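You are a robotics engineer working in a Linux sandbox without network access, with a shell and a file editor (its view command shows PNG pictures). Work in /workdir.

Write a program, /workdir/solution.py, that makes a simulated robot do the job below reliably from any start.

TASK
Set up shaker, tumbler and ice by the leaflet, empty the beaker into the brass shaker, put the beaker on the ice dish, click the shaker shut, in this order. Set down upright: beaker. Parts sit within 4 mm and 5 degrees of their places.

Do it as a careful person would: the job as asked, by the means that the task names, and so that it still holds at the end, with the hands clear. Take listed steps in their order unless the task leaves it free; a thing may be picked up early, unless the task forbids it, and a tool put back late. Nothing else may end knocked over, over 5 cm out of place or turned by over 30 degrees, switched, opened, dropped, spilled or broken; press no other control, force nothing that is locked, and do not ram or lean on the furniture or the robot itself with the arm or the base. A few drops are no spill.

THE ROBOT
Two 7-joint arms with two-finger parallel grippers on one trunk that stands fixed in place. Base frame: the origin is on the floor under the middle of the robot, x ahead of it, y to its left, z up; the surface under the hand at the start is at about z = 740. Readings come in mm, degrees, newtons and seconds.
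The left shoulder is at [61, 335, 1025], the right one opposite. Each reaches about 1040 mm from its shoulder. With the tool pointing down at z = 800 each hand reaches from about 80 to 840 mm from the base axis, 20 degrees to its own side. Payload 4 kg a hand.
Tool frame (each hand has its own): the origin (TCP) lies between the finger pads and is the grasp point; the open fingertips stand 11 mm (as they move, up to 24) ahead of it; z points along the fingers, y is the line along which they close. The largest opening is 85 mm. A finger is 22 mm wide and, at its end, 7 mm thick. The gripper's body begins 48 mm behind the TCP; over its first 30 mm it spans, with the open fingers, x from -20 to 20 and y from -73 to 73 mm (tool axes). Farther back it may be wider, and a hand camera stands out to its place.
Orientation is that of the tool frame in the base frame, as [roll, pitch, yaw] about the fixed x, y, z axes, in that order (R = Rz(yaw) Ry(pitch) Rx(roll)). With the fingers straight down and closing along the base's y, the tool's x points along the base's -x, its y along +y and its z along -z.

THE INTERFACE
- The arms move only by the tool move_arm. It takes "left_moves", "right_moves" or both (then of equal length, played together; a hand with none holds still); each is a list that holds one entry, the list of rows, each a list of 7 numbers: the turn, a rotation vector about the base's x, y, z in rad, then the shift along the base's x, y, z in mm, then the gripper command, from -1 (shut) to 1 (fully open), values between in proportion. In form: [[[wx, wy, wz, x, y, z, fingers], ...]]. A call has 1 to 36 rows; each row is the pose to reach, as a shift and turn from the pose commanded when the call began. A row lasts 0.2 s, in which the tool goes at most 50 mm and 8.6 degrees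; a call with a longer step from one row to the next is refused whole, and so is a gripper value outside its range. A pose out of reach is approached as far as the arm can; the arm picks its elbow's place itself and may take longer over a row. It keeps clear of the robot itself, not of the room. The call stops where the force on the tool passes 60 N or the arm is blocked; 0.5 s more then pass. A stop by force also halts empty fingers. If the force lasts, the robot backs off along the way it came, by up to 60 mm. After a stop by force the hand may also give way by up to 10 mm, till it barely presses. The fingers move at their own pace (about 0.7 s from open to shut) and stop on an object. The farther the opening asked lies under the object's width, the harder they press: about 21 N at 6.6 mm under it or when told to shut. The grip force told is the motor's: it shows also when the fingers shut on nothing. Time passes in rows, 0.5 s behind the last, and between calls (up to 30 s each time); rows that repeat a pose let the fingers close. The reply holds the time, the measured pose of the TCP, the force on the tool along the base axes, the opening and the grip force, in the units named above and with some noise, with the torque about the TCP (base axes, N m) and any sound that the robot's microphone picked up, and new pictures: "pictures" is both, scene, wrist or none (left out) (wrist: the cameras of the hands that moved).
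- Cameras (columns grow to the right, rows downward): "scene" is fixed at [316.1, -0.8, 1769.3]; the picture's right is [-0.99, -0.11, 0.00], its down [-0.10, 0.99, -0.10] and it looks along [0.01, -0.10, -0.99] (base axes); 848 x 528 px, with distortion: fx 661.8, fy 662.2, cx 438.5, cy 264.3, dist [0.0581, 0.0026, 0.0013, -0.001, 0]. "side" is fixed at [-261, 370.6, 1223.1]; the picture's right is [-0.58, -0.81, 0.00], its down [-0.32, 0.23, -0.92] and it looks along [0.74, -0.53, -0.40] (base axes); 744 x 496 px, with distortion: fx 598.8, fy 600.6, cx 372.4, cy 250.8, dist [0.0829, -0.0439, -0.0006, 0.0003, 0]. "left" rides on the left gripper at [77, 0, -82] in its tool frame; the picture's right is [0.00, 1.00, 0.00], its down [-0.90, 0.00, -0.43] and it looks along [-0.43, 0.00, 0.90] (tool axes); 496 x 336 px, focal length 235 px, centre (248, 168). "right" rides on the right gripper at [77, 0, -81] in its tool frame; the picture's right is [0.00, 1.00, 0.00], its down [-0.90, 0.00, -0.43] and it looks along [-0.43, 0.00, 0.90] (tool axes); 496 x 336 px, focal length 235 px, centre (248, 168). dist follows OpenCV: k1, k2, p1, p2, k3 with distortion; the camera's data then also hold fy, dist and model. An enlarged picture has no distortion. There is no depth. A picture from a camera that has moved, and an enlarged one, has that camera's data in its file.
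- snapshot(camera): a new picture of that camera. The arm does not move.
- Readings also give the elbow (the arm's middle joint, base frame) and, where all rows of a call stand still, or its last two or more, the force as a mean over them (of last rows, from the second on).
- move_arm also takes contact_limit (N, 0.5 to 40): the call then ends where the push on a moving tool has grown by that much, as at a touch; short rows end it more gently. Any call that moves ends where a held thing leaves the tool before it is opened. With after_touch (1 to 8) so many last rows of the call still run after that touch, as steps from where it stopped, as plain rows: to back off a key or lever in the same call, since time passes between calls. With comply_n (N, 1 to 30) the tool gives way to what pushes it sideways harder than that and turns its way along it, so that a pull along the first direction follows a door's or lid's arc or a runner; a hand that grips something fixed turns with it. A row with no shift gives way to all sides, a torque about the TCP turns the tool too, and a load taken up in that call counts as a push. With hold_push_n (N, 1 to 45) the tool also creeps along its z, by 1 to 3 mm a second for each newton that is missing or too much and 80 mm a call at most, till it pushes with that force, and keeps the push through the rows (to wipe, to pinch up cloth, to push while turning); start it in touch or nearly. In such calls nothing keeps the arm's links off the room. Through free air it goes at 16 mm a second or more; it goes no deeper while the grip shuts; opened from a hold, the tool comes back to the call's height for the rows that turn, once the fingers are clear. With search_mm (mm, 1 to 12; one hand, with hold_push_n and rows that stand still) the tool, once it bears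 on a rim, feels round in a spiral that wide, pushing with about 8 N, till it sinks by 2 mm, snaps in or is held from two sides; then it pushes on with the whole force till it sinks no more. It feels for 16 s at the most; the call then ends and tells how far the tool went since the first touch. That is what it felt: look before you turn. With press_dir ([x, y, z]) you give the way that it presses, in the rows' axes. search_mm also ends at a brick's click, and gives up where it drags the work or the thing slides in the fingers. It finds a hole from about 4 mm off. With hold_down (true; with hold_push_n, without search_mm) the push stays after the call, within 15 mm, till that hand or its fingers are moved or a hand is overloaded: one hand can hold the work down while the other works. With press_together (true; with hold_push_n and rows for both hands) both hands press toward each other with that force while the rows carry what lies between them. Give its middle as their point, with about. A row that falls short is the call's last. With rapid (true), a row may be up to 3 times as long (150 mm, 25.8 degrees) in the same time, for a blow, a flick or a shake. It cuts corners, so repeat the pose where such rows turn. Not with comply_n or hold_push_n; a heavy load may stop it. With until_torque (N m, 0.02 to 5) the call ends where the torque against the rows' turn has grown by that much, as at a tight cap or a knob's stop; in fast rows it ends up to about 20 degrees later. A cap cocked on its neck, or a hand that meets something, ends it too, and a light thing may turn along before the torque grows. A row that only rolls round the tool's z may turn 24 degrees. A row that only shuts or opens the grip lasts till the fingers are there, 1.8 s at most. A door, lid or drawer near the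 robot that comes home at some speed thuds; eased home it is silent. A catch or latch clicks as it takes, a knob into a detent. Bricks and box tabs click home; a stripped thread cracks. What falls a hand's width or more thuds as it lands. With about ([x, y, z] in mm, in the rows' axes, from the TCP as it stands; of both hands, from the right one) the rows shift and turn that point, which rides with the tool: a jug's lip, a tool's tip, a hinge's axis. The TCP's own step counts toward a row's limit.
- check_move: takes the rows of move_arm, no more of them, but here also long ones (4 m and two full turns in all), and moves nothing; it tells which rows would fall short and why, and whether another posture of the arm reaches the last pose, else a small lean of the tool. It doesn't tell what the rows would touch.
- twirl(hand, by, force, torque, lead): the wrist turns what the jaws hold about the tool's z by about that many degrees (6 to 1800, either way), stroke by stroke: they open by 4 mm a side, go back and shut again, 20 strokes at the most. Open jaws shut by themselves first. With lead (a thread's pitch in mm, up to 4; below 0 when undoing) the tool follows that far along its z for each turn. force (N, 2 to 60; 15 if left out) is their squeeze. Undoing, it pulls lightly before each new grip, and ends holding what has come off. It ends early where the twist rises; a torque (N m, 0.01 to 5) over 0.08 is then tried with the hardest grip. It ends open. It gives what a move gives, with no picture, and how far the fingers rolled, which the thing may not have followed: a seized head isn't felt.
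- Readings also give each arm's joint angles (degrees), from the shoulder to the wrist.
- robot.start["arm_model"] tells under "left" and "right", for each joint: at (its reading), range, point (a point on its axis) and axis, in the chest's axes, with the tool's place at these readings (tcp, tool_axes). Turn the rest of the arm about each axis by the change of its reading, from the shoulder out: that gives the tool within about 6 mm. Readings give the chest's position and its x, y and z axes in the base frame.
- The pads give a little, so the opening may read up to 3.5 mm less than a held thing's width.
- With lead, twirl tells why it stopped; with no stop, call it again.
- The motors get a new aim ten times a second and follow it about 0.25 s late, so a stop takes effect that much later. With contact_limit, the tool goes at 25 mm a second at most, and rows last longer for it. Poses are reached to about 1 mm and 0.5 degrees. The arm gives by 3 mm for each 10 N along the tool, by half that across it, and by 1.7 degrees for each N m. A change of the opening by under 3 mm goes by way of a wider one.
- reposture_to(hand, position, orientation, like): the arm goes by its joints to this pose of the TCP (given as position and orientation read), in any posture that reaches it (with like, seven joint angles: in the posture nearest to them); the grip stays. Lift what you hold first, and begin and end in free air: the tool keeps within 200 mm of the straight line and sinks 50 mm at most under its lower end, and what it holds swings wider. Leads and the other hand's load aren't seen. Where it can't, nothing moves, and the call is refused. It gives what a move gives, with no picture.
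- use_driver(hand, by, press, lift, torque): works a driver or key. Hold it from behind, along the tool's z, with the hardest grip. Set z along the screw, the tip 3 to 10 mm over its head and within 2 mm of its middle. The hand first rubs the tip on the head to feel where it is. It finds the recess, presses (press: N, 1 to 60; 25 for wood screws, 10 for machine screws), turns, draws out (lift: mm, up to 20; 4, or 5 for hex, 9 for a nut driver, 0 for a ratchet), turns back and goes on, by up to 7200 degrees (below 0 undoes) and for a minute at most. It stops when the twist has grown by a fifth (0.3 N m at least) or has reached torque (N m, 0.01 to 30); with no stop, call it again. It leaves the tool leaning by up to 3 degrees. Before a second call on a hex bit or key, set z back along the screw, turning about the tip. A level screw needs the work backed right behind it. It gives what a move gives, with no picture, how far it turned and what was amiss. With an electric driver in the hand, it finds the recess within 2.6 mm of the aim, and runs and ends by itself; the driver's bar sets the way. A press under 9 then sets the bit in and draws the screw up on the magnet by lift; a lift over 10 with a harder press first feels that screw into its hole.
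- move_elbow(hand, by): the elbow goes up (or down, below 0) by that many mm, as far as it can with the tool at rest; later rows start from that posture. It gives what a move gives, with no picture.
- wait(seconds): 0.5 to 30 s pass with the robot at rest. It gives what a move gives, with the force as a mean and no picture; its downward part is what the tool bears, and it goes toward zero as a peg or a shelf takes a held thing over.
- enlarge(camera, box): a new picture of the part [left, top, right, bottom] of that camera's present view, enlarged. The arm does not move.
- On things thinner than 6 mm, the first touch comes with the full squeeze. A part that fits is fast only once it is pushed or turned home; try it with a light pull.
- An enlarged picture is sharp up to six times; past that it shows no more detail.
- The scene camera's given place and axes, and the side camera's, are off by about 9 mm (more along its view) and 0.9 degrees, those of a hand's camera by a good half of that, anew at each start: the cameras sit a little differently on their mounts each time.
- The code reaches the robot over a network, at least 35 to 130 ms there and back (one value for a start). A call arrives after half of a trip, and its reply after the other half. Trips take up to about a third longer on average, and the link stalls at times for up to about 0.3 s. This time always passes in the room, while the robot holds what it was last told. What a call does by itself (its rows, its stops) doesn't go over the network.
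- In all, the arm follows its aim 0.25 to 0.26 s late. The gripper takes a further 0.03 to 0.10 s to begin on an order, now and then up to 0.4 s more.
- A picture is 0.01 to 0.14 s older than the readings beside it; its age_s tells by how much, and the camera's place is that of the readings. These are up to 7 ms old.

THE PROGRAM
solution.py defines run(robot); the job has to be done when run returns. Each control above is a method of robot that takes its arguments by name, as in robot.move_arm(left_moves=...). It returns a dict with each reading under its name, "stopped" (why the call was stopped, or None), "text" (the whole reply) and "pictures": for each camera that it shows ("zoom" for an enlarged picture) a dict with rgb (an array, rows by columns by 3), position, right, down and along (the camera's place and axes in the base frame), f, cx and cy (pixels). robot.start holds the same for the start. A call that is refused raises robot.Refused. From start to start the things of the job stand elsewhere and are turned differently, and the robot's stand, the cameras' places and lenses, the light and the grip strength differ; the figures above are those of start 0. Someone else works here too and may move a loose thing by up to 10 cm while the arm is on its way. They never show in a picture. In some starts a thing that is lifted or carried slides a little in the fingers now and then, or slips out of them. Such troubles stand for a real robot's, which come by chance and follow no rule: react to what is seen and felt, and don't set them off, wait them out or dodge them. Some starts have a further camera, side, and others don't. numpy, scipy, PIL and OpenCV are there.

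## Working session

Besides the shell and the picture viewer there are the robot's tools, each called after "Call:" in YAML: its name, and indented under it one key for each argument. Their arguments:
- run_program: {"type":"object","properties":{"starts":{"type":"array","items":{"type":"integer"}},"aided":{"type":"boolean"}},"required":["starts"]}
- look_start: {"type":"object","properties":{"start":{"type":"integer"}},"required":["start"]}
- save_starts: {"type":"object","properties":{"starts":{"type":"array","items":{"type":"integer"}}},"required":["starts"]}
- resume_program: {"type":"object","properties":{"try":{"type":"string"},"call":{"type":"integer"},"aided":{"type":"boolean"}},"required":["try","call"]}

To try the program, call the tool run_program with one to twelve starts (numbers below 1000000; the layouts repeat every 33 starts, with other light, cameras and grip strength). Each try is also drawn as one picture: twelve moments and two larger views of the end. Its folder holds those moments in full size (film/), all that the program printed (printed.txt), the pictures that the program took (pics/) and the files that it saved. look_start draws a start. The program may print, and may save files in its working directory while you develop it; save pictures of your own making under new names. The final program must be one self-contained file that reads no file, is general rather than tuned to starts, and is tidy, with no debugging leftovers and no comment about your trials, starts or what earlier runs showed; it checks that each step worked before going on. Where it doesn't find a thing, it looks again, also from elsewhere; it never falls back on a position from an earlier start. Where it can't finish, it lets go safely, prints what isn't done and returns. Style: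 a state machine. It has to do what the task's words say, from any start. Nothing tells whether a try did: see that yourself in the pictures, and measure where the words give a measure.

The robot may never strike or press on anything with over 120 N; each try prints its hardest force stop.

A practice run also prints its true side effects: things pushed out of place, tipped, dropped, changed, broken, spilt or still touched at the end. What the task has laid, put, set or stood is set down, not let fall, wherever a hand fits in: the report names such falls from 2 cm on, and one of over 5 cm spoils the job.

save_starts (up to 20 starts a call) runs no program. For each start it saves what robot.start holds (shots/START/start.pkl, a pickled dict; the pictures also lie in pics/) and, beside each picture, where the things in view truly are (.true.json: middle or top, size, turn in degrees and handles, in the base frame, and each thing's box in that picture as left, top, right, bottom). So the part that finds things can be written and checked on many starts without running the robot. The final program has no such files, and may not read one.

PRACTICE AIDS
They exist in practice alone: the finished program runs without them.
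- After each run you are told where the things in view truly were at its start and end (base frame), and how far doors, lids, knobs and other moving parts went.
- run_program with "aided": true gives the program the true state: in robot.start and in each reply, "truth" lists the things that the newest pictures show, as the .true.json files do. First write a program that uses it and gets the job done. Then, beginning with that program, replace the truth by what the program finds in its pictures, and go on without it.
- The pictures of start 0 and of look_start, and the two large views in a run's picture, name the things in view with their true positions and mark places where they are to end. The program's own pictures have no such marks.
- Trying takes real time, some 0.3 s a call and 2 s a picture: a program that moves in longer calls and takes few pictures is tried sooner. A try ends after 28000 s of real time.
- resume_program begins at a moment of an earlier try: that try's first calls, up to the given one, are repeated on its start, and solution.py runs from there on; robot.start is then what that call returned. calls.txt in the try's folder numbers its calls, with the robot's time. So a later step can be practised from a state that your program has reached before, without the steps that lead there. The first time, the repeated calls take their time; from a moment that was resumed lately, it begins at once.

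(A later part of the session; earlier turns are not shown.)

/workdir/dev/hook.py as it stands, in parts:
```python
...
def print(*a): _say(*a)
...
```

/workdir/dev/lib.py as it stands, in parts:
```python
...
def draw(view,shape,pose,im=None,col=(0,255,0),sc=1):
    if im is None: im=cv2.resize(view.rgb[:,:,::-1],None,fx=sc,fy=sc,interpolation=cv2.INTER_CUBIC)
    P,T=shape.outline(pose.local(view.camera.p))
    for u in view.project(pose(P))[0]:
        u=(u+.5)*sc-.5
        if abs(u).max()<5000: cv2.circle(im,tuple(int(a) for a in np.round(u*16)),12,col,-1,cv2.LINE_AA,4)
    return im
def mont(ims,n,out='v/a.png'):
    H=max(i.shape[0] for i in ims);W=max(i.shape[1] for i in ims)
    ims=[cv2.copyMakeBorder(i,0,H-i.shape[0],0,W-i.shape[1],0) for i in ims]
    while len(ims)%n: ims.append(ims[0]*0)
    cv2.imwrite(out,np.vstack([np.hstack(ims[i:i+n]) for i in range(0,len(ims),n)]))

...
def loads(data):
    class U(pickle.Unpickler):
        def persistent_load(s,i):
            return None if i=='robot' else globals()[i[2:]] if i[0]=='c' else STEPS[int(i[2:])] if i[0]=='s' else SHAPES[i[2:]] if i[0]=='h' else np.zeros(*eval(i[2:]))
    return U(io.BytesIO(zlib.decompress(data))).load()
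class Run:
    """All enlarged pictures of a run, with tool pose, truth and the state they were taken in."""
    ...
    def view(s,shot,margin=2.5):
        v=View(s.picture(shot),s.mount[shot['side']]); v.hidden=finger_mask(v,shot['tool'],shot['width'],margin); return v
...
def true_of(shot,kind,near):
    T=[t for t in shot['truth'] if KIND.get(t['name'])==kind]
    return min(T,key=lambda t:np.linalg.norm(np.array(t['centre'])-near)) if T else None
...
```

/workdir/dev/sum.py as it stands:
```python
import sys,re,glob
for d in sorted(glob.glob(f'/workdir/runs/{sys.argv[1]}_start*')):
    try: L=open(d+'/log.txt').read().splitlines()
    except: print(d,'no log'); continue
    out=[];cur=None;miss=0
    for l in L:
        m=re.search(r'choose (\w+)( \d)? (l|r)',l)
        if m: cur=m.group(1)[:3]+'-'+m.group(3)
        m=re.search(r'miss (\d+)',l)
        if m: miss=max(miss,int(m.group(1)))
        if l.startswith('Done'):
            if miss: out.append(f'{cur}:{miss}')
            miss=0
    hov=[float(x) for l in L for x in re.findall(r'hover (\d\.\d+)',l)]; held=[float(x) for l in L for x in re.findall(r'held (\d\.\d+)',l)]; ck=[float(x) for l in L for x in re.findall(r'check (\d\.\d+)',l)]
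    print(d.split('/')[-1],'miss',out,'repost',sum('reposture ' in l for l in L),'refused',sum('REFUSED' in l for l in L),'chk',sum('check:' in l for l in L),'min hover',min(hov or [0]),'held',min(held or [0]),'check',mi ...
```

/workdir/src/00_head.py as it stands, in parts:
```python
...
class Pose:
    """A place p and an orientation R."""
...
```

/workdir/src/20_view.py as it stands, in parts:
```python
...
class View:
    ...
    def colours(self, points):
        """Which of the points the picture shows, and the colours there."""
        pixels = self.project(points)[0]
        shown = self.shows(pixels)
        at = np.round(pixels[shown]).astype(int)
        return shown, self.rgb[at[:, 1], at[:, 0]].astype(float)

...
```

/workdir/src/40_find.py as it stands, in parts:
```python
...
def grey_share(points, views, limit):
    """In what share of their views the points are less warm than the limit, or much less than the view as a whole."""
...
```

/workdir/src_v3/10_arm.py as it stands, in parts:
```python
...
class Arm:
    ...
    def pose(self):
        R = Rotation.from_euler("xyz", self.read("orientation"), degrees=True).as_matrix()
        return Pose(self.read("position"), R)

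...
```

Call:
run_program:
  starts: [254,287,182,133,134,136,142]
  aided: true

```text
start 254: the program ran to its end; ended at 596 s after 431 calls; force stops 0; side effects: none; picture: runs/036_start254/film.png
truly, at the start (base frame, mm): brass shaker middle [516.0, 60.0, 809.0], turned -90.0 degrees; low tumbler middle [572.0, -201.0, 786.0], turned 95.0 degrees; big ice cube middle [430.0, 167.0, 768.0], turned -161.0 degrees; big ice cube middle [435.0, 115.0, 768.0], turned -161.0 degrees; big ice cube middle [405.0, 46.0, 768.0], turned -1.0 degrees; beaker middle [518.0, 238.0, 796.0], turned -76.0 degrees; ice dish middle [349.0, 91.0, 752.0], turned 84.0 degrees; strainer insert middle [570.0, -364.0, 763.0], turned 115.0 degrees; domed shaker lid middle [435.0, -467.0, 776.0], turned -17.0 degrees; shaker cap middle [348.0, -171.0, 758.0], turned 81.0 degrees; slate stand middle [468.0, -120.0, 760.0], turned -90.0 degrees; shaker board middle [468.0, -120.0, 745.0], turned -90.0 degrees
truly, at the end (base frame, mm): brass shaker middle [468.0, -72.0, 817.0], turned -91.0 degrees; low tumbler middle [467.0, -174.0, 794.0], turned 31.0 degrees; big ice cube middle [466.0, -173.0, 784.0], turned 74.0 degrees; big ice cube middle [467.0, -73.0, 817.0], turned 2.0 degrees; big ice cube middle [468.0, -72.0, 780.0], turned -1.0 degrees; beaker middle [380.0, 94.0, 810.0], turned -113.0 degrees; ice dish middle [379.0, 95.0, 754.0], turned 84.0 degrees; strainer insert middle [468.0, -72.0, 882.0], turned 114.0 degrees; domed shaker lid middle [468.0, -72.0, 896.0], turned -19.0 degrees; shaker cap middle [468.0, -72.0, 919.0], turned 83.0 degrees
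Trouble: the dish does not lie firmly
Trouble: the dish is not where it was
Trouble: the dish is not where it was
The job is done. real 635 mem 440

start 287: the program ran to its end; ended at 554 s after 392 calls; force stops 0; side effects: none; picture: runs/036_start287/film.png
truly, at the start (base frame, mm): brass shaker middle [516.0, 60.0, 809.0], turned -90.0 degrees; low tumbler middle [572.0, -201.0, 786.0], turned 94.0 degrees; big ice cube middle [430.0, 167.0, 768.0], turned -161.0 degrees; big ice cube middle [435.0, 114.0, 768.0], turned -161.0 degrees; big ice cube middle [405.0, 46.0, 768.0], turned -1.0 degrees; beaker middle [518.0, 238.0, 796.0], turned -76.0 degrees; ice dish middle [349.0, 91.0, 752.0], turned 84.0 degrees; strainer insert middle [570.0, -364.0, 763.0], turned 115.0 degrees; domed shaker lid middle [435.0, -468.0, 776.0], turned -17.0 degrees; shaker cap middle [348.0, -171.0, 758.0], turned 81.0 degrees; slate stand middle [468.0, -120.0, 760.0], turned -90.0 degrees; shaker board middle [468.0, -120.0, 745.0], turned -90.0 degrees
truly, at the end (base frame, mm): brass shaker middle [467.0, -72.0, 817.0], turned -92.0 degrees; low tumbler middle [467.0, -173.0, 794.0], turned 66.0 degrees; big ice cube middle [468.0, -172.0, 784.0], turned 149.0 degrees; big ice cube middle [468.0, -72.0, 817.0], turned 25.0 degrees; big ice cube middle [469.0, -71.0, 780.0], turned 1.0 degrees; beaker middle [381.0, 91.0, 810.0], turned -98.0 degrees; ice dish middle [381.0, 92.0, 754.0], turned 85.0 degrees; strainer insert middle [467.0, -72.0, 882.0], turned 110.0 degrees; domed shaker lid middle [467.0, -72.0, 896.0], turned -6.0 degrees; shaker cap middle [467.0, -72.0, 919.0], turned 83.0 degrees
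Trouble: the dish does not lie firmly
The job is done. real 593 mem 448

start 182: the program ran to its end; ended at 612 s after 441 calls; force stops 0; side effects: none; picture: runs/036_start182/film.png
truly, at the start (base frame, mm): brass shaker middle [548.0, 72.0, 809.0], turned -78.0 degrees; low tumbler middle [589.0, -284.0, 783.0], turned 107.0 degrees; big ice cube middle [404.0, 172.0, 776.0], turned -3.0 degrees; big ice cube middle [408.0, 82.0, 768.0], turned 2.0 degrees; big ice cube middle [405.0, 45.0, 768.0], turned 1.0 degrees; beaker middle [568.0, 251.0, 796.0], turned -96.0 degrees; ice dish middle [425.0, 214.0, 754.0], turned -82.0 degrees; strainer insert middle [585.0, -169.0, 761.0], turned 82.0 degrees; domed shaker lid middle [515.0, -486.0, 774.0], turned -172.0 degrees; shaker cap middle [319.0, -419.0, 752.0], turned -5.0 degrees; slate stand middle [468.0, -120.0, 760.0], turned -90.0 degrees; shaker board middle [468.0, -120.0, 745.0], turned -90.0 degrees
truly, at the end (base frame, mm): brass shaker middle [470.0, -73.0, 817.0], turned -78.0 degrees; low tumbler middle [468.0, -172.0, 794.0], turned 92.0 degrees; big ice cube middle [469.0, -71.0, 780.0], turned 0.0 degrees; big ice cube middle [470.0, -173.0, 784.0], turned -1.0 degrees; big ice cube middle [469.0, -73.0, 817.0], turned 0.0 degrees; beaker middle [425.0, 193.0, 810.0], turned -104.0 degrees; ice dish middle [425.0, 193.0, 754.0], turned -82.0 degrees; strainer insert middle [470.0, -72.0, 882.0], turned 99.0 degrees; domed shaker lid middle [470.0, -73.0, 896.0], turned -163.0 degrees; shaker cap middle [470.0, -73.0, 919.0], turned -5.0 degrees
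Trouble: the dish does not lie firmly
Trouble: there is no room to set the dish down
Trouble: there is no room to set the dish down
Trouble: there is no room to set the dish down
Trouble: the strainer is not where it was
The job is done. real 637 mem 446

start 133: the program ran to its end; ended at 470 s after 341 calls; force stops 0; side effects: none; picture: runs/036_start133/film.png
truly, at the start (base frame, mm): brass shaker middle [664.0, 113.0, 799.0], turned -101.0 degrees; low tumbler middle [621.0, -96.0, 786.0], turned -165.0 degrees; big ice cube middle [455.0, 220.0, 772.0], turned -3.0 degrees; big ice cube middle [455.0, 158.0, 772.0], turned 4.0 degrees; big ice cube middle [455.0, 96.0, 772.0], turned -1.0 degrees; beaker middle [599.0, 294.0, 796.0], turned 134.0 degrees; ice dish middle [455.0, 158.0, 754.0], turned -90.0 degrees; strainer insert middle [586.0, -433.0, 759.0], turned 119.0 degrees; domed shaker lid middle [402.0, -278.0, 777.0], turned 138.0 degrees; shaker cap middle [417.0, -406.0, 757.0], turned -117.0 degrees; slate stand middle [518.0, -70.0, 760.0], turned -90.0 degrees; shaker board middle [518.0, -70.0, 745.0], turned -90.0 degrees
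truly, at the end (base frame, mm): brass shaker middle [517.0, -21.0, 817.0], turned -133.0 degrees; low tumbler middle [518.0, -123.0, 794.0], turned 154.0 degrees; big ice cube middle [516.0, -22.0, 817.0], turned 0.0 degrees; big ice cube middle [518.0, -124.0, 784.0], turned 0.0 degrees; big ice cube middle [518.0, -19.0, 780.0], turned 0.0 degrees; beaker middle [454.0, 157.0, 810.0], turned 118.0 degrees; ice dish middle [455.0, 158.0, 754.0], turned -90.0 degrees; strainer insert middle [517.0, -21.0, 882.0], turned 119.0 degrees; domed shaker lid middle [517.0, -21.0, 896.0], turned 139.0 degrees; shaker cap middle [517.0, -21.0, 919.0], turned -118.0 degrees
The job is done. real 527 mem 440

start 134: the program ran to its end; ended at 585 s after 392 calls; force stops 0; side effects: none; picture: runs/036_start134/film.png
truly, at the start (base frame, mm): brass shaker middle [464.0, 136.0, 809.0], turned 110.0 degrees; low tumbler middle [347.0, -232.0, 786.0], turned 63.0 degrees; big ice cube middle [305.0, 220.0, 772.0], turned -3.0 degrees; big ice cube middle [305.0, 158.0, 772.0], turned 4.0 degrees; big ice cube middle [305.0, 96.0, 772.0], turned -1.0 degrees; beaker middle [401.0, 291.0, 796.0], turned -176.0 degrees; ice dish middle [305.0, 158.0, 754.0], turned -90.0 degrees; strainer insert middle [464.0, -392.0, 763.0], turned -50.0 degrees; domed shaker lid middle [511.0, -106.0, 774.0], turned -177.0 degrees; shaker cap middle [326.0, -415.0, 758.0], turned 45.0 degrees
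truly, at the end (base frame, mm): brass shaker middle [369.0, -23.0, 817.0], turned 109.0 degrees; low tumbler middle [367.0, -122.0, 794.0], turned 63.0 degrees; big ice cube middle [369.0, -23.0, 780.0], turned 0.0 degrees; big ice cube middle [368.0, -22.0, 817.0], turned 0.0 degrees; big ice cube middle [366.0, -122.0, 784.0], turned 0.0 degrees; beaker middle [303.0, 157.0, 810.0], turned -175.0 degrees; ice dish middle [305.0, 158.0, 754.0], turned -90.0 degrees; domed shaker lid middle [369.0, -23.0, 896.0], turned -177.0 degrees; shaker cap middle [369.0, -23.0, 919.0], turned 109.0 degrees
Trouble: the dish is not where it was
The job is done. real 621 mem 441

start 136: the program ran to its end; ended at 489 s after 352 calls; force stops 0; side effects: none; picture: runs/036_start136/film.png
truly, at the start (base frame, mm): brass shaker middle [589.0, 127.0, 809.0], turned 177.0 degrees; low tumbler middle [662.0, -194.0, 776.0], turned -158.0 degrees; big ice cube middle [455.0, 220.0, 772.0], turned -3.0 degrees; big ice cube middle [455.0, 158.0, 772.0], turned 4.0 degrees; big ice cube middle [455.0, 96.0, 772.0], turned -1.0 degrees; beaker middle [637.0, 287.0, 796.0], turned 97.0 degrees; ice dish middle [455.0, 158.0, 754.0], turned -90.0 degrees; strainer insert middle [371.0, -366.0, 753.0], turned -66.0 degrees; domed shaker lid middle [373.0, -54.0, 774.0], turned -147.0 degrees; shaker cap middle [530.0, -247.0, 762.0], turned -47.0 degrees; slate stand middle [518.0, -70.0, 760.0], turned -90.0 degrees
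truly, at the end (base frame, mm): brass shaker middle [517.0, -22.0, 817.0], turned 177.0 degrees; low tumbler middle [518.0, -123.0, 794.0], turned 142.0 degrees; big ice cube middle [517.0, -22.0, 780.0], turned 0.0 degrees; big ice cube middle [518.0, -22.0, 817.0], turned 0.0 degrees; big ice cube middle [520.0, -124.0, 784.0], turned 0.0 degrees; beaker middle [454.0, 157.0, 810.0], turned 67.0 degrees; ice dish middle [455.0, 158.0, 754.0], turned -90.0 degrees; strainer insert middle [517.0, -22.0, 882.0], turned -65.0 degrees; domed shaker lid middle [517.0, -22.0, 896.0], turned -142.0 degrees; shaker cap middle [517.0, -22.0, 919.0], turned -46.0 degrees
Trouble: the cube 3 is not where it was
The job is done. real 548 mem 440

start 142: the program ran to its end; ended at 495 s after 341 calls; force stops 0; side effects: none; picture: runs/036_start142/film.png
truly, at the start (base frame, mm): brass shaker middle [566.0, 110.0, 809.0], turned -90.0 degrees; low tumbler middle [655.0, -175.0, 776.0], turned -68.0 degrees; big ice cube middle [455.0, 220.0, 772.0], turned -3.0 degrees; big ice cube middle [455.0, 158.0, 772.0], turned 4.0 degrees; big ice cube middle [455.0, 96.0, 772.0], turned -1.0 degrees; beaker middle [549.0, 199.0, 806.0], turned 170.0 degrees; ice dish middle [455.0, 158.0, 754.0], turned -90.0 degrees; strainer insert middle [620.0, -413.0, 761.0], turned -20.0 degrees; domed shaker lid middle [394.0, -193.0, 776.0], turned 88.0 degrees; shaker cap middle [507.0, -236.0, 762.0], turned -16.0 degrees; slate stand middle [518.0, -70.0, 760.0], turned -90.0 degrees; shaker board middle [518.0, -70.0, 745.0], turned -90.0 degrees
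truly, at the end (base frame, mm): brass shaker middle [518.0, -24.0, 817.0], turned -90.0 degrees; low tumbler middle [518.0, -123.0, 794.0], turned -120.0 degrees; big ice cube middle [519.0, -122.0, 784.0], turned 88.0 degrees; big ice cube middle [519.0, -24.0, 817.0], turned 1.0 degrees; big ice cube middle [517.0, -26.0, 780.0], turned 2.0 degrees; beaker middle [457.0, 157.0, 810.0], turned 172.0 degrees; ice dish middle [455.0, 158.0, 754.0], turned -90.0 degrees; strainer insert middle [519.0, -23.0, 882.0], turned 29.0 degrees; domed shaker lid middle [518.0, -24.0, 896.0], turned 90.0 degrees; shaker cap middle [518.0, -24.0, 919.0], turned -13.0 degrees
The job is done. real 556 mem 448
```

```bash
cd /workdir && python3 dev/sum.py 036; for s in 254 182 134; do echo == $s; grep -n -E "dish|beaker|Trouble" -A1 runs/036_start$s/log.txt | cut -c1-210 | sed -n 3,60p; done
```

```text
036_start133 miss ['lid-r:1'] repost 6 refused 0 chk 2 min hover 0.49 held 0.56 check 0.57 stock 1
036_start134 miss [] repost 11 refused 0 chk 2 min hover 0.49 held 0.55 check 0.57 stock 2
036_start136 miss [] repost 4 refused 0 chk 1 min hover 0.22 held 0.62 check 0.53 stock 2
036_start142 miss ['sha-r:1'] repost 6 refused 0 chk 2 min hover 0.46 held 0.58 check 0.53 stock 1
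036_start182 miss [] repost 11 refused 0 chk 2 min hover 0.07 held 0.52 check 0.53 stock 4
036_start254 miss [] repost 7 refused 0 chk 2 min hover 0.0 held 0.6 check 0.51 stock 4
036_start287 miss [] repost 8 refused 0 chk 2 min hover 0.53 held 0.56 check 0.52 stock 2
== 254
--
53:Trouble: the dish does not lie firmly
54:[313s #242] stock stand 1.00 [ 468. -119.  760.] t0 | leaflet 0.55 [740. -42. 806.] t0 | beaker 0.66 [518. 240. 794.] t0 | lid 0.61 [ 436. -467.  776.] t10 | strainer 0.61 [ 571. -363.  763.] t1 | cap 0.65 [
55:[313s #242] choose dish left grip [ 0.   0.  18.5] head 264 lean 9
56-  #245 hover 0.00 moved [-0.5 -1.3 -0. ] err[-0.9 -0.2  0.3] t9/9
57:Trouble: the dish is not where it was
58:[330s #263] stock stand 1.00 [ 468. -119.  760.] t0 | leaflet 0.55 [740. -42. 806.] t0 | beaker 0.66 [518. 240. 794.] t0 | lid 0.61 [ 436. -467.  776.] t10 | strainer 0.61 [ 571. -363.  763.] t1 | cap 0.65 [
59:[330s #263] choose dish left grip [ 0.   0.  18.5] head 264 lean 10
60-  #266 hover 0.00 moved [-0.5 -0.9  0. ] err[-0.8  0.3  0.6] t10/9
61:Trouble: the dish is not where it was
62:[347s #284] stock stand 1.00 [ 468. -119.  760.] t0 | leaflet 0.55 [740. -42. 806.] t0 | beaker 0.66 [518. 240. 794.] t0 | lid 0.61 [ 436. -467.  776.] t10 | strainer 0.61 [ 571. -363.  763.] t1 | cap 0.65 [
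63:[347s #284] choose dish left grip [ 0.   0.  18.5] head 264 lean 9
64-  #287 hover 0.71 moved [-0.7  0.6 -0. ] err[-0.8  1.8  0.6] t9/9
--
70:     dish 0.58 err[0.3 1.2 0.5] t0/0 rel [0. 0.]
71-[389s #312]  check 0.58 off [-0.3  4.  -0. ] err[0.3 1.2 0.5] t0/0 free 0.60 err[0.5 0.2 1. ] t3/0
72:Done: the ice dish lying level
73-  pour 44 [[ -0. 225.  14.]]
74:[389s #312] choose beaker left grip [ 0.  0. 62.] head 255 lean 65
75-  #315 hover 0.66 moved [ 0.3 -0.4  0. ] err[-0.1  1.3 -1.9] t0/0
--
83:     base dish 0.30 [0. 0. 0.] err[0.3 1.2 0.5] t0/0
84-  #340 down [ 0.5 -0.3  0.9] head 249 miss 0 [0.2 0.6 0.5]
--
86:     dish 0.47 err[0.3 1.4 0.5] t0/0 rel [-0.3 -1.6]
87-[464s #350]  check 0.66 off [-0.3 -1.4 -0. ] err[-1.   0.8 -0.3] t0/0 free 0.69 err[-1.2  0.6 -0.7] t0/0
88:Done: the beaker emptied into the shaker and stood on the dish
89-[470s #352] choose strainer right grip [ 0.  0. 35.] head 15 lean 1
== 182
--
53:Trouble: the dish does not lie firmly
54-   reposture left
55:[311s #245] stock stand 1.00 [ 468. -119.  760.] t0 | leaflet 0.56 [725.   1. 806.] t0 | beaker 0.72 [567. 251. 796.] t0 | lid 0.61 [ 514. -485.  774.] t7 | strainer 0.63 [ 584. -168.  762.] t14 | cap 0.64 [
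56:[311s #245] choose dish left grip [ 0.  0. 21.] head -83 lean 36
57-  #248 hover 0.60 moved [0.1 0.  0. ] err[-0.7 -0.9 -6.7] t11/6
--
60:Trouble: there is no room to set the dish down
61-  #259 held 0.55 w78.2 prior err[-0.2 -1.2  0.5] t5/5 fit err[ 0.1 -1.3  1.7] t4/5
62:Trouble: there is no room to set the dish down
63-  #261 held 0.52 w78.2 prior err[-0.7 -1.1  1. ] t4/5 fit err[-0.7 -1.1  1.2] t4/5
64:Trouble: there is no room to set the dish down
65-  #263 held 0.53 w78.2 prior err[ 0.2 -1.3  2. ] t4/5 fit err[ 3.3 -7.4 -6.6] t3/5
--
68:[353s #289] stock stand 1.00 [ 468. -119.  760.] t0 | leaflet 0.56 [725.   1. 806.] t0 | beaker 0.72 [567. 251. 796.] t0 | lid 0.61 [ 514. -485.  774.] t7 | strainer 0.63 [ 584. -168.  762.] t14 | cap 0.64 [
69-   reposture left
--
71:     dish 0.61 err[-0.7 -0.5  0.5] t0/0 rel [ 0. -0.]
72-[383s #299]  check 0.61 off [-0.   0.5  0. ] err[-0.7 -0.5  0.5] t0/0 free 0.65 err[-0.8 -0.7  1.2] t1/0
73:Done: the ice dish lying level
74-  pour 56 [[ -0. 225.  14.]]
75:[383s #299] choose beaker left grip [ 0.  0. 62.] head 255 lean 65
76-  #302 hover 0.74 moved [-0.   0.3 -0. ] err[-0.6  0.2 -0.4] t0/0
--
84:     base dish 0.28 [0. 0. 0.] err[-0.7 -0.5  0.5] t0/0
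85-  #327 down [-0.   0.1  0.7] head 248 miss 0 [-0.1  0.6  0.5]
--
88:     dish 0.41 err[-1.1 -0.6  0.5] t0/0 rel [-0.1 -0.3]
89-[463s #339]  check 0.71 off [-0.5 -0.5 -0. ] err[-1.2 -1.  -0.4] t0/0 free 0.71 err[-1.1 -1.1 -0.3] t0/0
90:Done: the beaker emptied into the shaker and stood on the dish
91-[470s #341] choose strainer right grip [ 0.  0. 35.] head 44 lean 14
--
93:Trouble: the strainer is not where it was
94-[485s #362] stock stand 1.00 [ 468. -119.  760.] t0 | leaflet 0.56 [725.   1. 806.] t0 | lid 0.61 [ 514. -485.  774.] t7 | cap 0.64 [ 319. -418.  752.] t0 | strainer 0.74 [616. -75. 754.] t0
== 134
--
53:     dish 0.57 err[-0.8 -0.8  0.5] t0/0 rel [-0. -0.]
54-[299s #223]  check 0.57 off [-0.8 -0.6  0. ] err[-0.8 -0.8  0.5] t0/0 free 0.71 err[-0.6 -1.2  2. ] t2/0
55:Done: the ice dish lying level
56-  pour 19 [[-15. 225.  14.]]
57:[307s #225] choose beaker left grip [ 0.  0. 62.] head 240 lean 65
58-  #228 hover 0.65 moved [ 0.7  0.8 -0. ] err[ 0.8  0.2 -0.3] t0/0
--
66:     base dish 0.08 [0. 0. 0.] err[-0.8 -0.8  0.5] t0/0
67:Trouble: the dish is not where it was
68-  #252 held 0.71 w54.8 prior err[ 1.1 -0.1 -0.5] t0/0 fit err[ 0.7 -0.5 -0.6] t0/0
--
73:[396s #282] stock stand 1.00 [368. -69. 760.] t0 | leaflet 0.50 [628. -62. 806.] t0 | lid 0.53 [ 511. -106.  774.] t6 | strainer 0.54 [ 464. -393.  763.] t0 | cap 0.55 [ 325. -416.  757.] t14 | beaker 0.70 [
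74:[396s #282] choose beaker left grip [ 0.  0. 62.] head 240 lean 65
75-  #285 hover 0.70 moved [ 0.4  0.4 -0. ] err[ 0.4 -0.4 -0.4] t0/0
--
79:     base dish 0.26 [0. 0. 0.] err[ 0.  -0.7  0.5] t0/0
80-  #299 down [-0.7 -1.2 -1. ] head 240 miss 0 [ 0.3  0.5 -0.8]
--
83:     dish 0.50 err[ 0.  -0.5  0.5] t0/0 rel [-1.3 -1.2]
84-[455s #311]  check 0.61 off [-1.3 -1.  -0. ] err[ 0.7 -0.7 -0.4] t0/0 free 0.64 err[ 0.4 -0.7 -1.6] t0/0
85:Done: the beaker emptied into the shaker and stood on the dish
86-[462s #313] choose strainer right grip [ 0.  0. 35.] head 15 lean 0
```

```bash
cd /workdir && sed -n 53,72p runs/036_start182/log.txt | cut -c1-330; cat > dev/u12.py <<'E'
from lib import *
import sys
ims=[]
for name,call in (('036_start254',245),('036_start254',266),('036_start254',287),('036_start182',248),('036_start134',None),('036_start254',None),('036_start182',None),('036_start133',None),('036_start142',None)):
    r=Run(name)
    if call: S=[s for s in r.shots if s['call']==call]
    else:
        S=[s for s in r.shots if s['state']=='carry' and s['ck'][2]=='beaker']; S=[S[2]]
    s=S[0]; v=r.view(s); t=true_of(s,'dish',np.zeros(3)); j=loads(s['ck'][3]); d=j.scene['dish']
    print(name,s['call'],d.pose.p,d.pose.axis,t)
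    ims.append(draw(v,d.shape,d.pose))
mont(ims,3)
E
python3 dev/u12.py
```

```text
Trouble: the dish does not lie firmly
   reposture left
[311s #245] stock stand 1.00 [ 468. -119.  760.] t0 | leaflet 0.56 [725.   1. 806.] t0 | beaker 0.72 [567. 251. 796.] t0 | lid 0.61 [ 514. -485.  774.] t7 | strainer 0.63 [ 584. -168.  762.] t14 | cap 0.64 [ 319. -418.  752.] t0 | dish 0.56 [424. 214. 747.] t11
[311s #245] choose dish left grip [ 0.  0. 21.] head -83 lean 36
  #248 hover 0.60 moved [0.1 0.  0. ] err[-0.7 -0.9 -6.7] t11/6
  #250 hover 0.42 moved [0.4 1.4 0. ] err[-0.4  0.5 -6.7] t11/6
  #257 held 0.53 w78.2 prior err[-0.1  0.3 -6.4] t11/5 fit err[-0.2 -1.5  0.5] t5/5
Trouble: there is no room to set the dish down
  #259 held 0.55 w78.2 prior err[-0.2 -1.2  0.5] t5/5 fit err[ 0.1 -1.3  1.7] t4/5
Trouble: there is no room to set the dish down
  #261 held 0.52 w78.2 prior err[-0.7 -1.1  1. ] t4/5 fit err[-0.7 -1.1  1.2] t4/5
Trouble: there is no room to set the dish down
  #263 held 0.53 w78.2 prior err[ 0.2 -1.3  2. ] t4/5 fit err[ 3.3 -7.4 -6.6] t3/5
  #266 held 0.54 w78.2 prior err[ 3.5 -6.8 -7.8] t0/2 fit err[ 0.  -1.7  1.2] t0/2
  #269 down [0.1 0.5 4.8] head -83 miss 0 [-0.6 -0.1  0.4]
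[353s #289] stock stand 1.00 [ 468. -119.  760.] t0 | leaflet 0.56 [725.   1. 806.] t0 | beaker 0.72 [567. 251. 796.] t0 | lid 0.61 [ 514. -485.  774.] t7 | strainer 0.63 [ 584. -168.  762.] t14 | cap 0.64 [ 319. -418.  752.] t0 | dish 0.50 [424. 192. 754.] t0
   reposture left
   reposture left
     dish 0.61 err[-0.7 -0.5  0.5] t0/0 rel [ 0. -0.]
[383s #299]  check 0.61 off [-0.   0.5  0. ] err[-0.7 -0.5  0.5] t0/0 free 0.65 err[-0.8 -0.7  1.2] t1/0
036_start254 245 [349.31  92.1  747.81] [-0.16 -0.    0.99] {'name': 'ice dish', 'centre': [349.0, 91.0, 752.0], 'size': [190.0, 78.0, 9.0], 'yaw': 84.0, 'tilt': 9, 'foot_top_z': [740.0, 765.0]}
036_start254 266 [349.43  92.17 748.15] [-0.17 -0.    0.99] {'name': 'ice dish', 'centre': [349.0, 91.0, 752.0], 'size': [190.0, 78.0, 9.0], 'yaw': 84.0, 'tilt': 9, 'foot_top_z': [740.0, 765.0]}
036_start254 287 [349.6   92.23 748.15] [-0.16 -0.    0.99] {'name': 'ice dish', 'centre': [349.0, 91.0, 752.0], 'size': [190.0, 78.0, 9.0], 'yaw': 84.0, 'tilt': 9, 'foot_top_z': [740.0, 765.0]}
036_start182 248 [424.22 213.21 742.92] [-0.01  0.19  0.98] {'name': 'ice dish', 'centre': [425.0, 215.0, 754.0], 'size': [190.0, 78.0, 9.0], 'yaw': -82.0, 'tilt': 6, 'foot_top_z': [740.0, 768.0]}
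036_start134 250 [304.23 157.22 750.02] [0. 0. 1.] {'name': 'ice dish', 'centre': [305.0, 158.0, 754.0], 'size': [190.0, 78.0, 9.0], 'yaw': -90.0, 'tilt': 0, 'foot_top_z': [750.0, 759.0]}
036_start254 337 [379.3   96.18 750.  ] [ 0. -0.  1.] {'name': 'ice dish', 'centre': [379.0, 95.0, 754.0], 'size': [190.0, 78.0, 9.0], 'yaw': 84.0, 'tilt': 0, 'foot_top_z': [750.0, 759.0]}
036_start182 324 [424.29 192.54 750.  ] [ 0. -0.  1.] {'name': 'ice dish', 'centre': [425.0, 193.0, 754.0], 'size': [190.0, 78.0, 9.0], 'yaw': -82.0, 'tilt': 0, 'foot_top_z': [750.0, 759.0]}
036_start133 246 [454.26 156.79 750.01] [0. 0. 1.] {'name': 'ice dish', 'centre': [455.0, 158.0, 754.0], 'size': [190.0, 78.0, 9.0], 'yaw': -90.0, 'tilt': 0, 'foot_top_z': [750.0, 759.0]}
036_start142 251 [455.41 156.9  750.01] [-0.  0.  1.] {'name': 'ice dish', 'centre': [455.0, 158.0, 754.0], 'size': [190.0, 78.0, 9.0], 'yaw': -90.0, 'tilt': 0, 'foot_top_z': [750.0, 759.0]}
```

View /workdir/v/a.png

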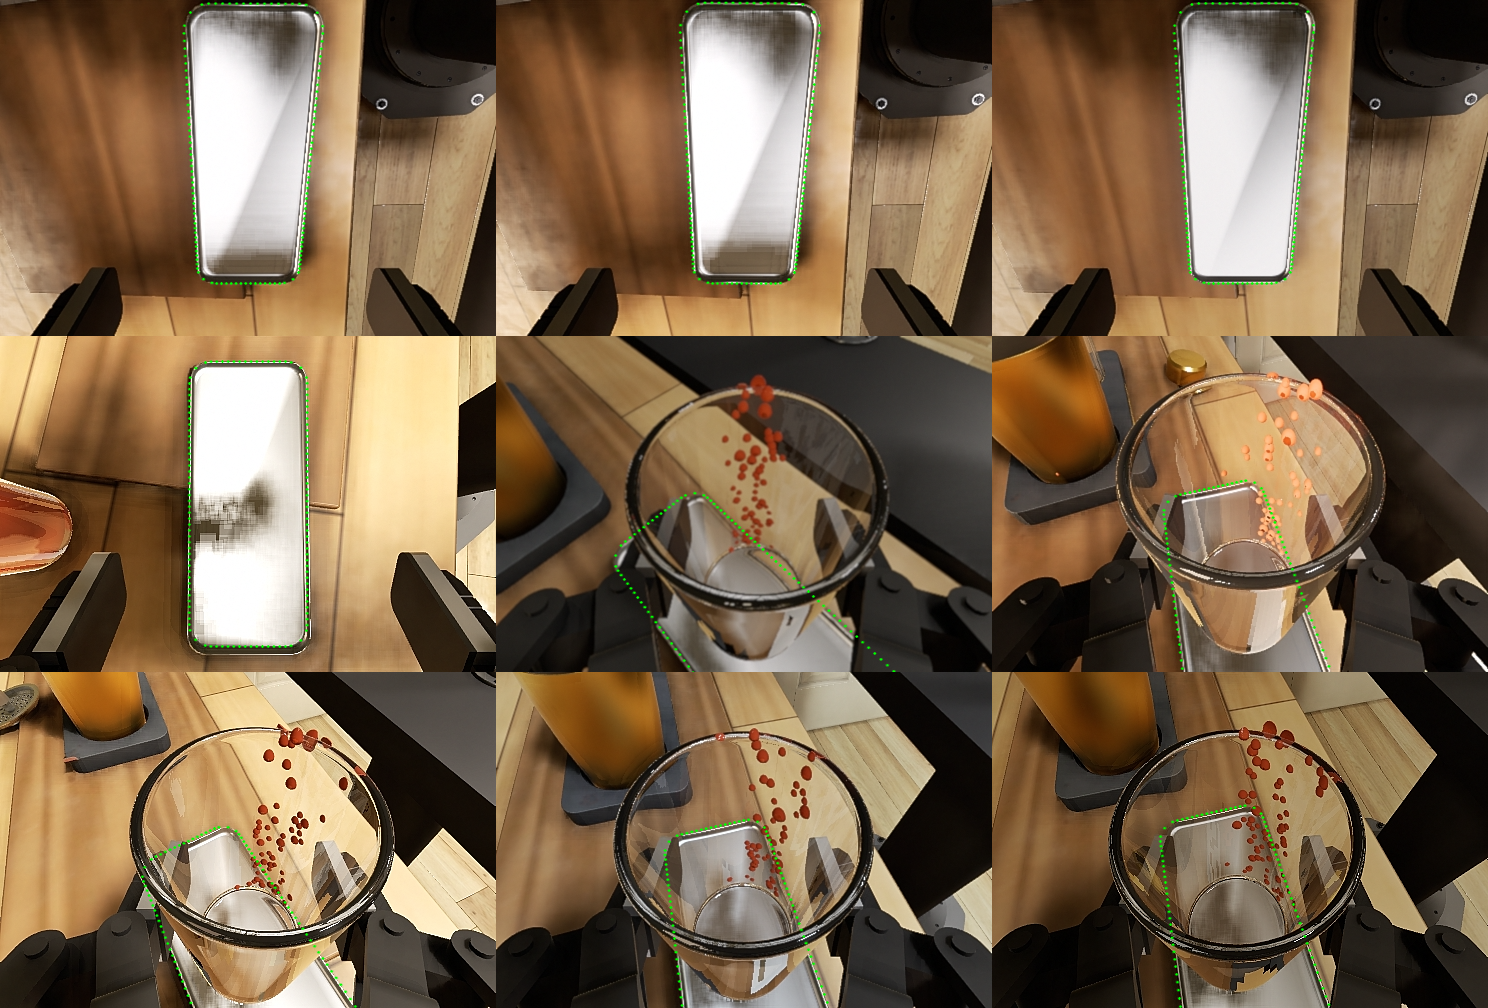

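```bash
cd /workdir && cat > dev/u13.py <<'E'
from lib import *
import sys
floor=np.array([(x,y,4) for x in range(-80,81,8) for y in range(-28,29,7)])
for name in sys.argv[1:]:
    try:
        r=Run(name); S=[s for s in r.shots if s['state']=='carry' and s['ck'][2]=='beaker']; s=S[2]; v=r.view(s)
    except Exception as e: continue
    j=loads(s['ck'][3]); d=j.scene['dish']; o=[]
    for sh in ([0,0,0],[0,35,0],[0,-35,0],[0,70,0],[0,-70,0],[70,0,0],[-70,0,0]):
        P=(d.pose@Pose(sh))(floor); P=P[v.colours(P)[0]]; o.append(grey_share(P,[v],0.14) if len(P) else -1)
    print(name,v.colours(d.pose(floor))[0].sum(),np.array(o))
E
python3 dev/u13.py $(ls runs | grep -E '^03[1-6]|^028') 2>&1 | cut -c1-150
```

```text
028_start102 118 [0.63 0.47 0.47 0.07 0.05 0.48 0.5 ]
028_start104 99 [0.56 0.34 0.3  0.05 0.05 0.69 0.42]
028_start124 111 [0.66 0.41 0.56 0.06 0.65 0.65 0.54]
028_start128 99 [0.57 0.39 0.5  0.06 0.05 0.44 0.33]
028_start129 126 [0.5  0.35 0.46 0.12 0.05 0.31 0.39]
028_start82 116 [0.64 0.44 0.51 0.08 0.05 0.59 0.56]
028_start98 146 [0.74 0.51 0.58 0.2  0.07 0.56 0.61]
028_start99 105 [0.75 0.47 0.6  0.07 0.05 0.75 0.67]
031_start108 107 [0.85 0.52 0.67 0.06 0.05 0.89 0.68]
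031_start113 143 [0.74 0.46 0.61 0.05 0.5  0.51 0.71]
031_start114 120 [0.61 0.47 0.49 0.08 0.13 0.56 0.4 ]
031_start117 102 [0.57 0.36 0.35 0.06 0.05 0.6  0.43]
031_start118 117 [0.58 0.46 0.41 0.05 0.05 0.47 0.4 ]
031_start119 103 [0.82 0.58 0.64 0.15 0.05 0.7  0.6 ]
031_start120 115 [0.58 0.4  0.44 0.06 0.05 0.46 0.44]
032_start138 93 [ 0.58  0.5   0.38 -1.    0.11  0.45  0.48]
032_start139 0 [-1.   -1.    0.14 -1.    0.46 -1.    0.45]
032_start140 105 [ 0.5   0.38  0.48  0.07 -1.    0.54  0.34]
032_start144 91 [ 0.82  0.6   0.89  0.38 -1.    0.61  0.75]
032_start149 0 [-1 -1 -1 -1 -1 -1 -1]
032_start154 114 [0.42 0.33 0.31 0.08 0.05 0.38 0.28]
032_start155 114 [0.24 0.19 0.22 0.06 0.05 0.4  0.13]
033_start156 98 [0.35 0.26 0.23 0.05 0.05 0.37 0.22]
033_start158 126 [0.6  0.44 0.44 0.05 0.11 0.57 0.44]
033_start159 108 [0.51 0.37 0.42 0.1  0.05 0.36 0.41]
033_start160 114 [0.29 0.2  0.31 0.05 0.05 0.44 0.22]
033_start163 96 [0.59 0.33 0.41 0.05 0.05 0.75 0.47]
033_start188 116 [0.29 0.23 0.35 0.05 0.05 0.42 0.2 ]
033_start221 112 [0.46 0.31 0.42 0.06 0.05 0.39 0.29]
036_start133 118 [0.76 0.52 0.61 0.1  0.05 0.65 0.58]
036_start134 99 [0.67 0.39 0.54 0.06 0.05 0.69 0.51]
036_start136 143 [0.65 0.47 0.53 0.34 0.12 0.5  0.52]
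036_start142 129 [0.6  0.48 0.42 0.05 0.12 0.54 0.38]
036_start182 108 [0.59 0.44 0.36 0.12 0.05 0.32 0.44]
036_start254 113 [0.33 0.22 0.4  0.07 0.05 0.39 0.23]
036_start287 121 [0.34 0.21 0.45 0.07 0.13 0.3  0.21]
```

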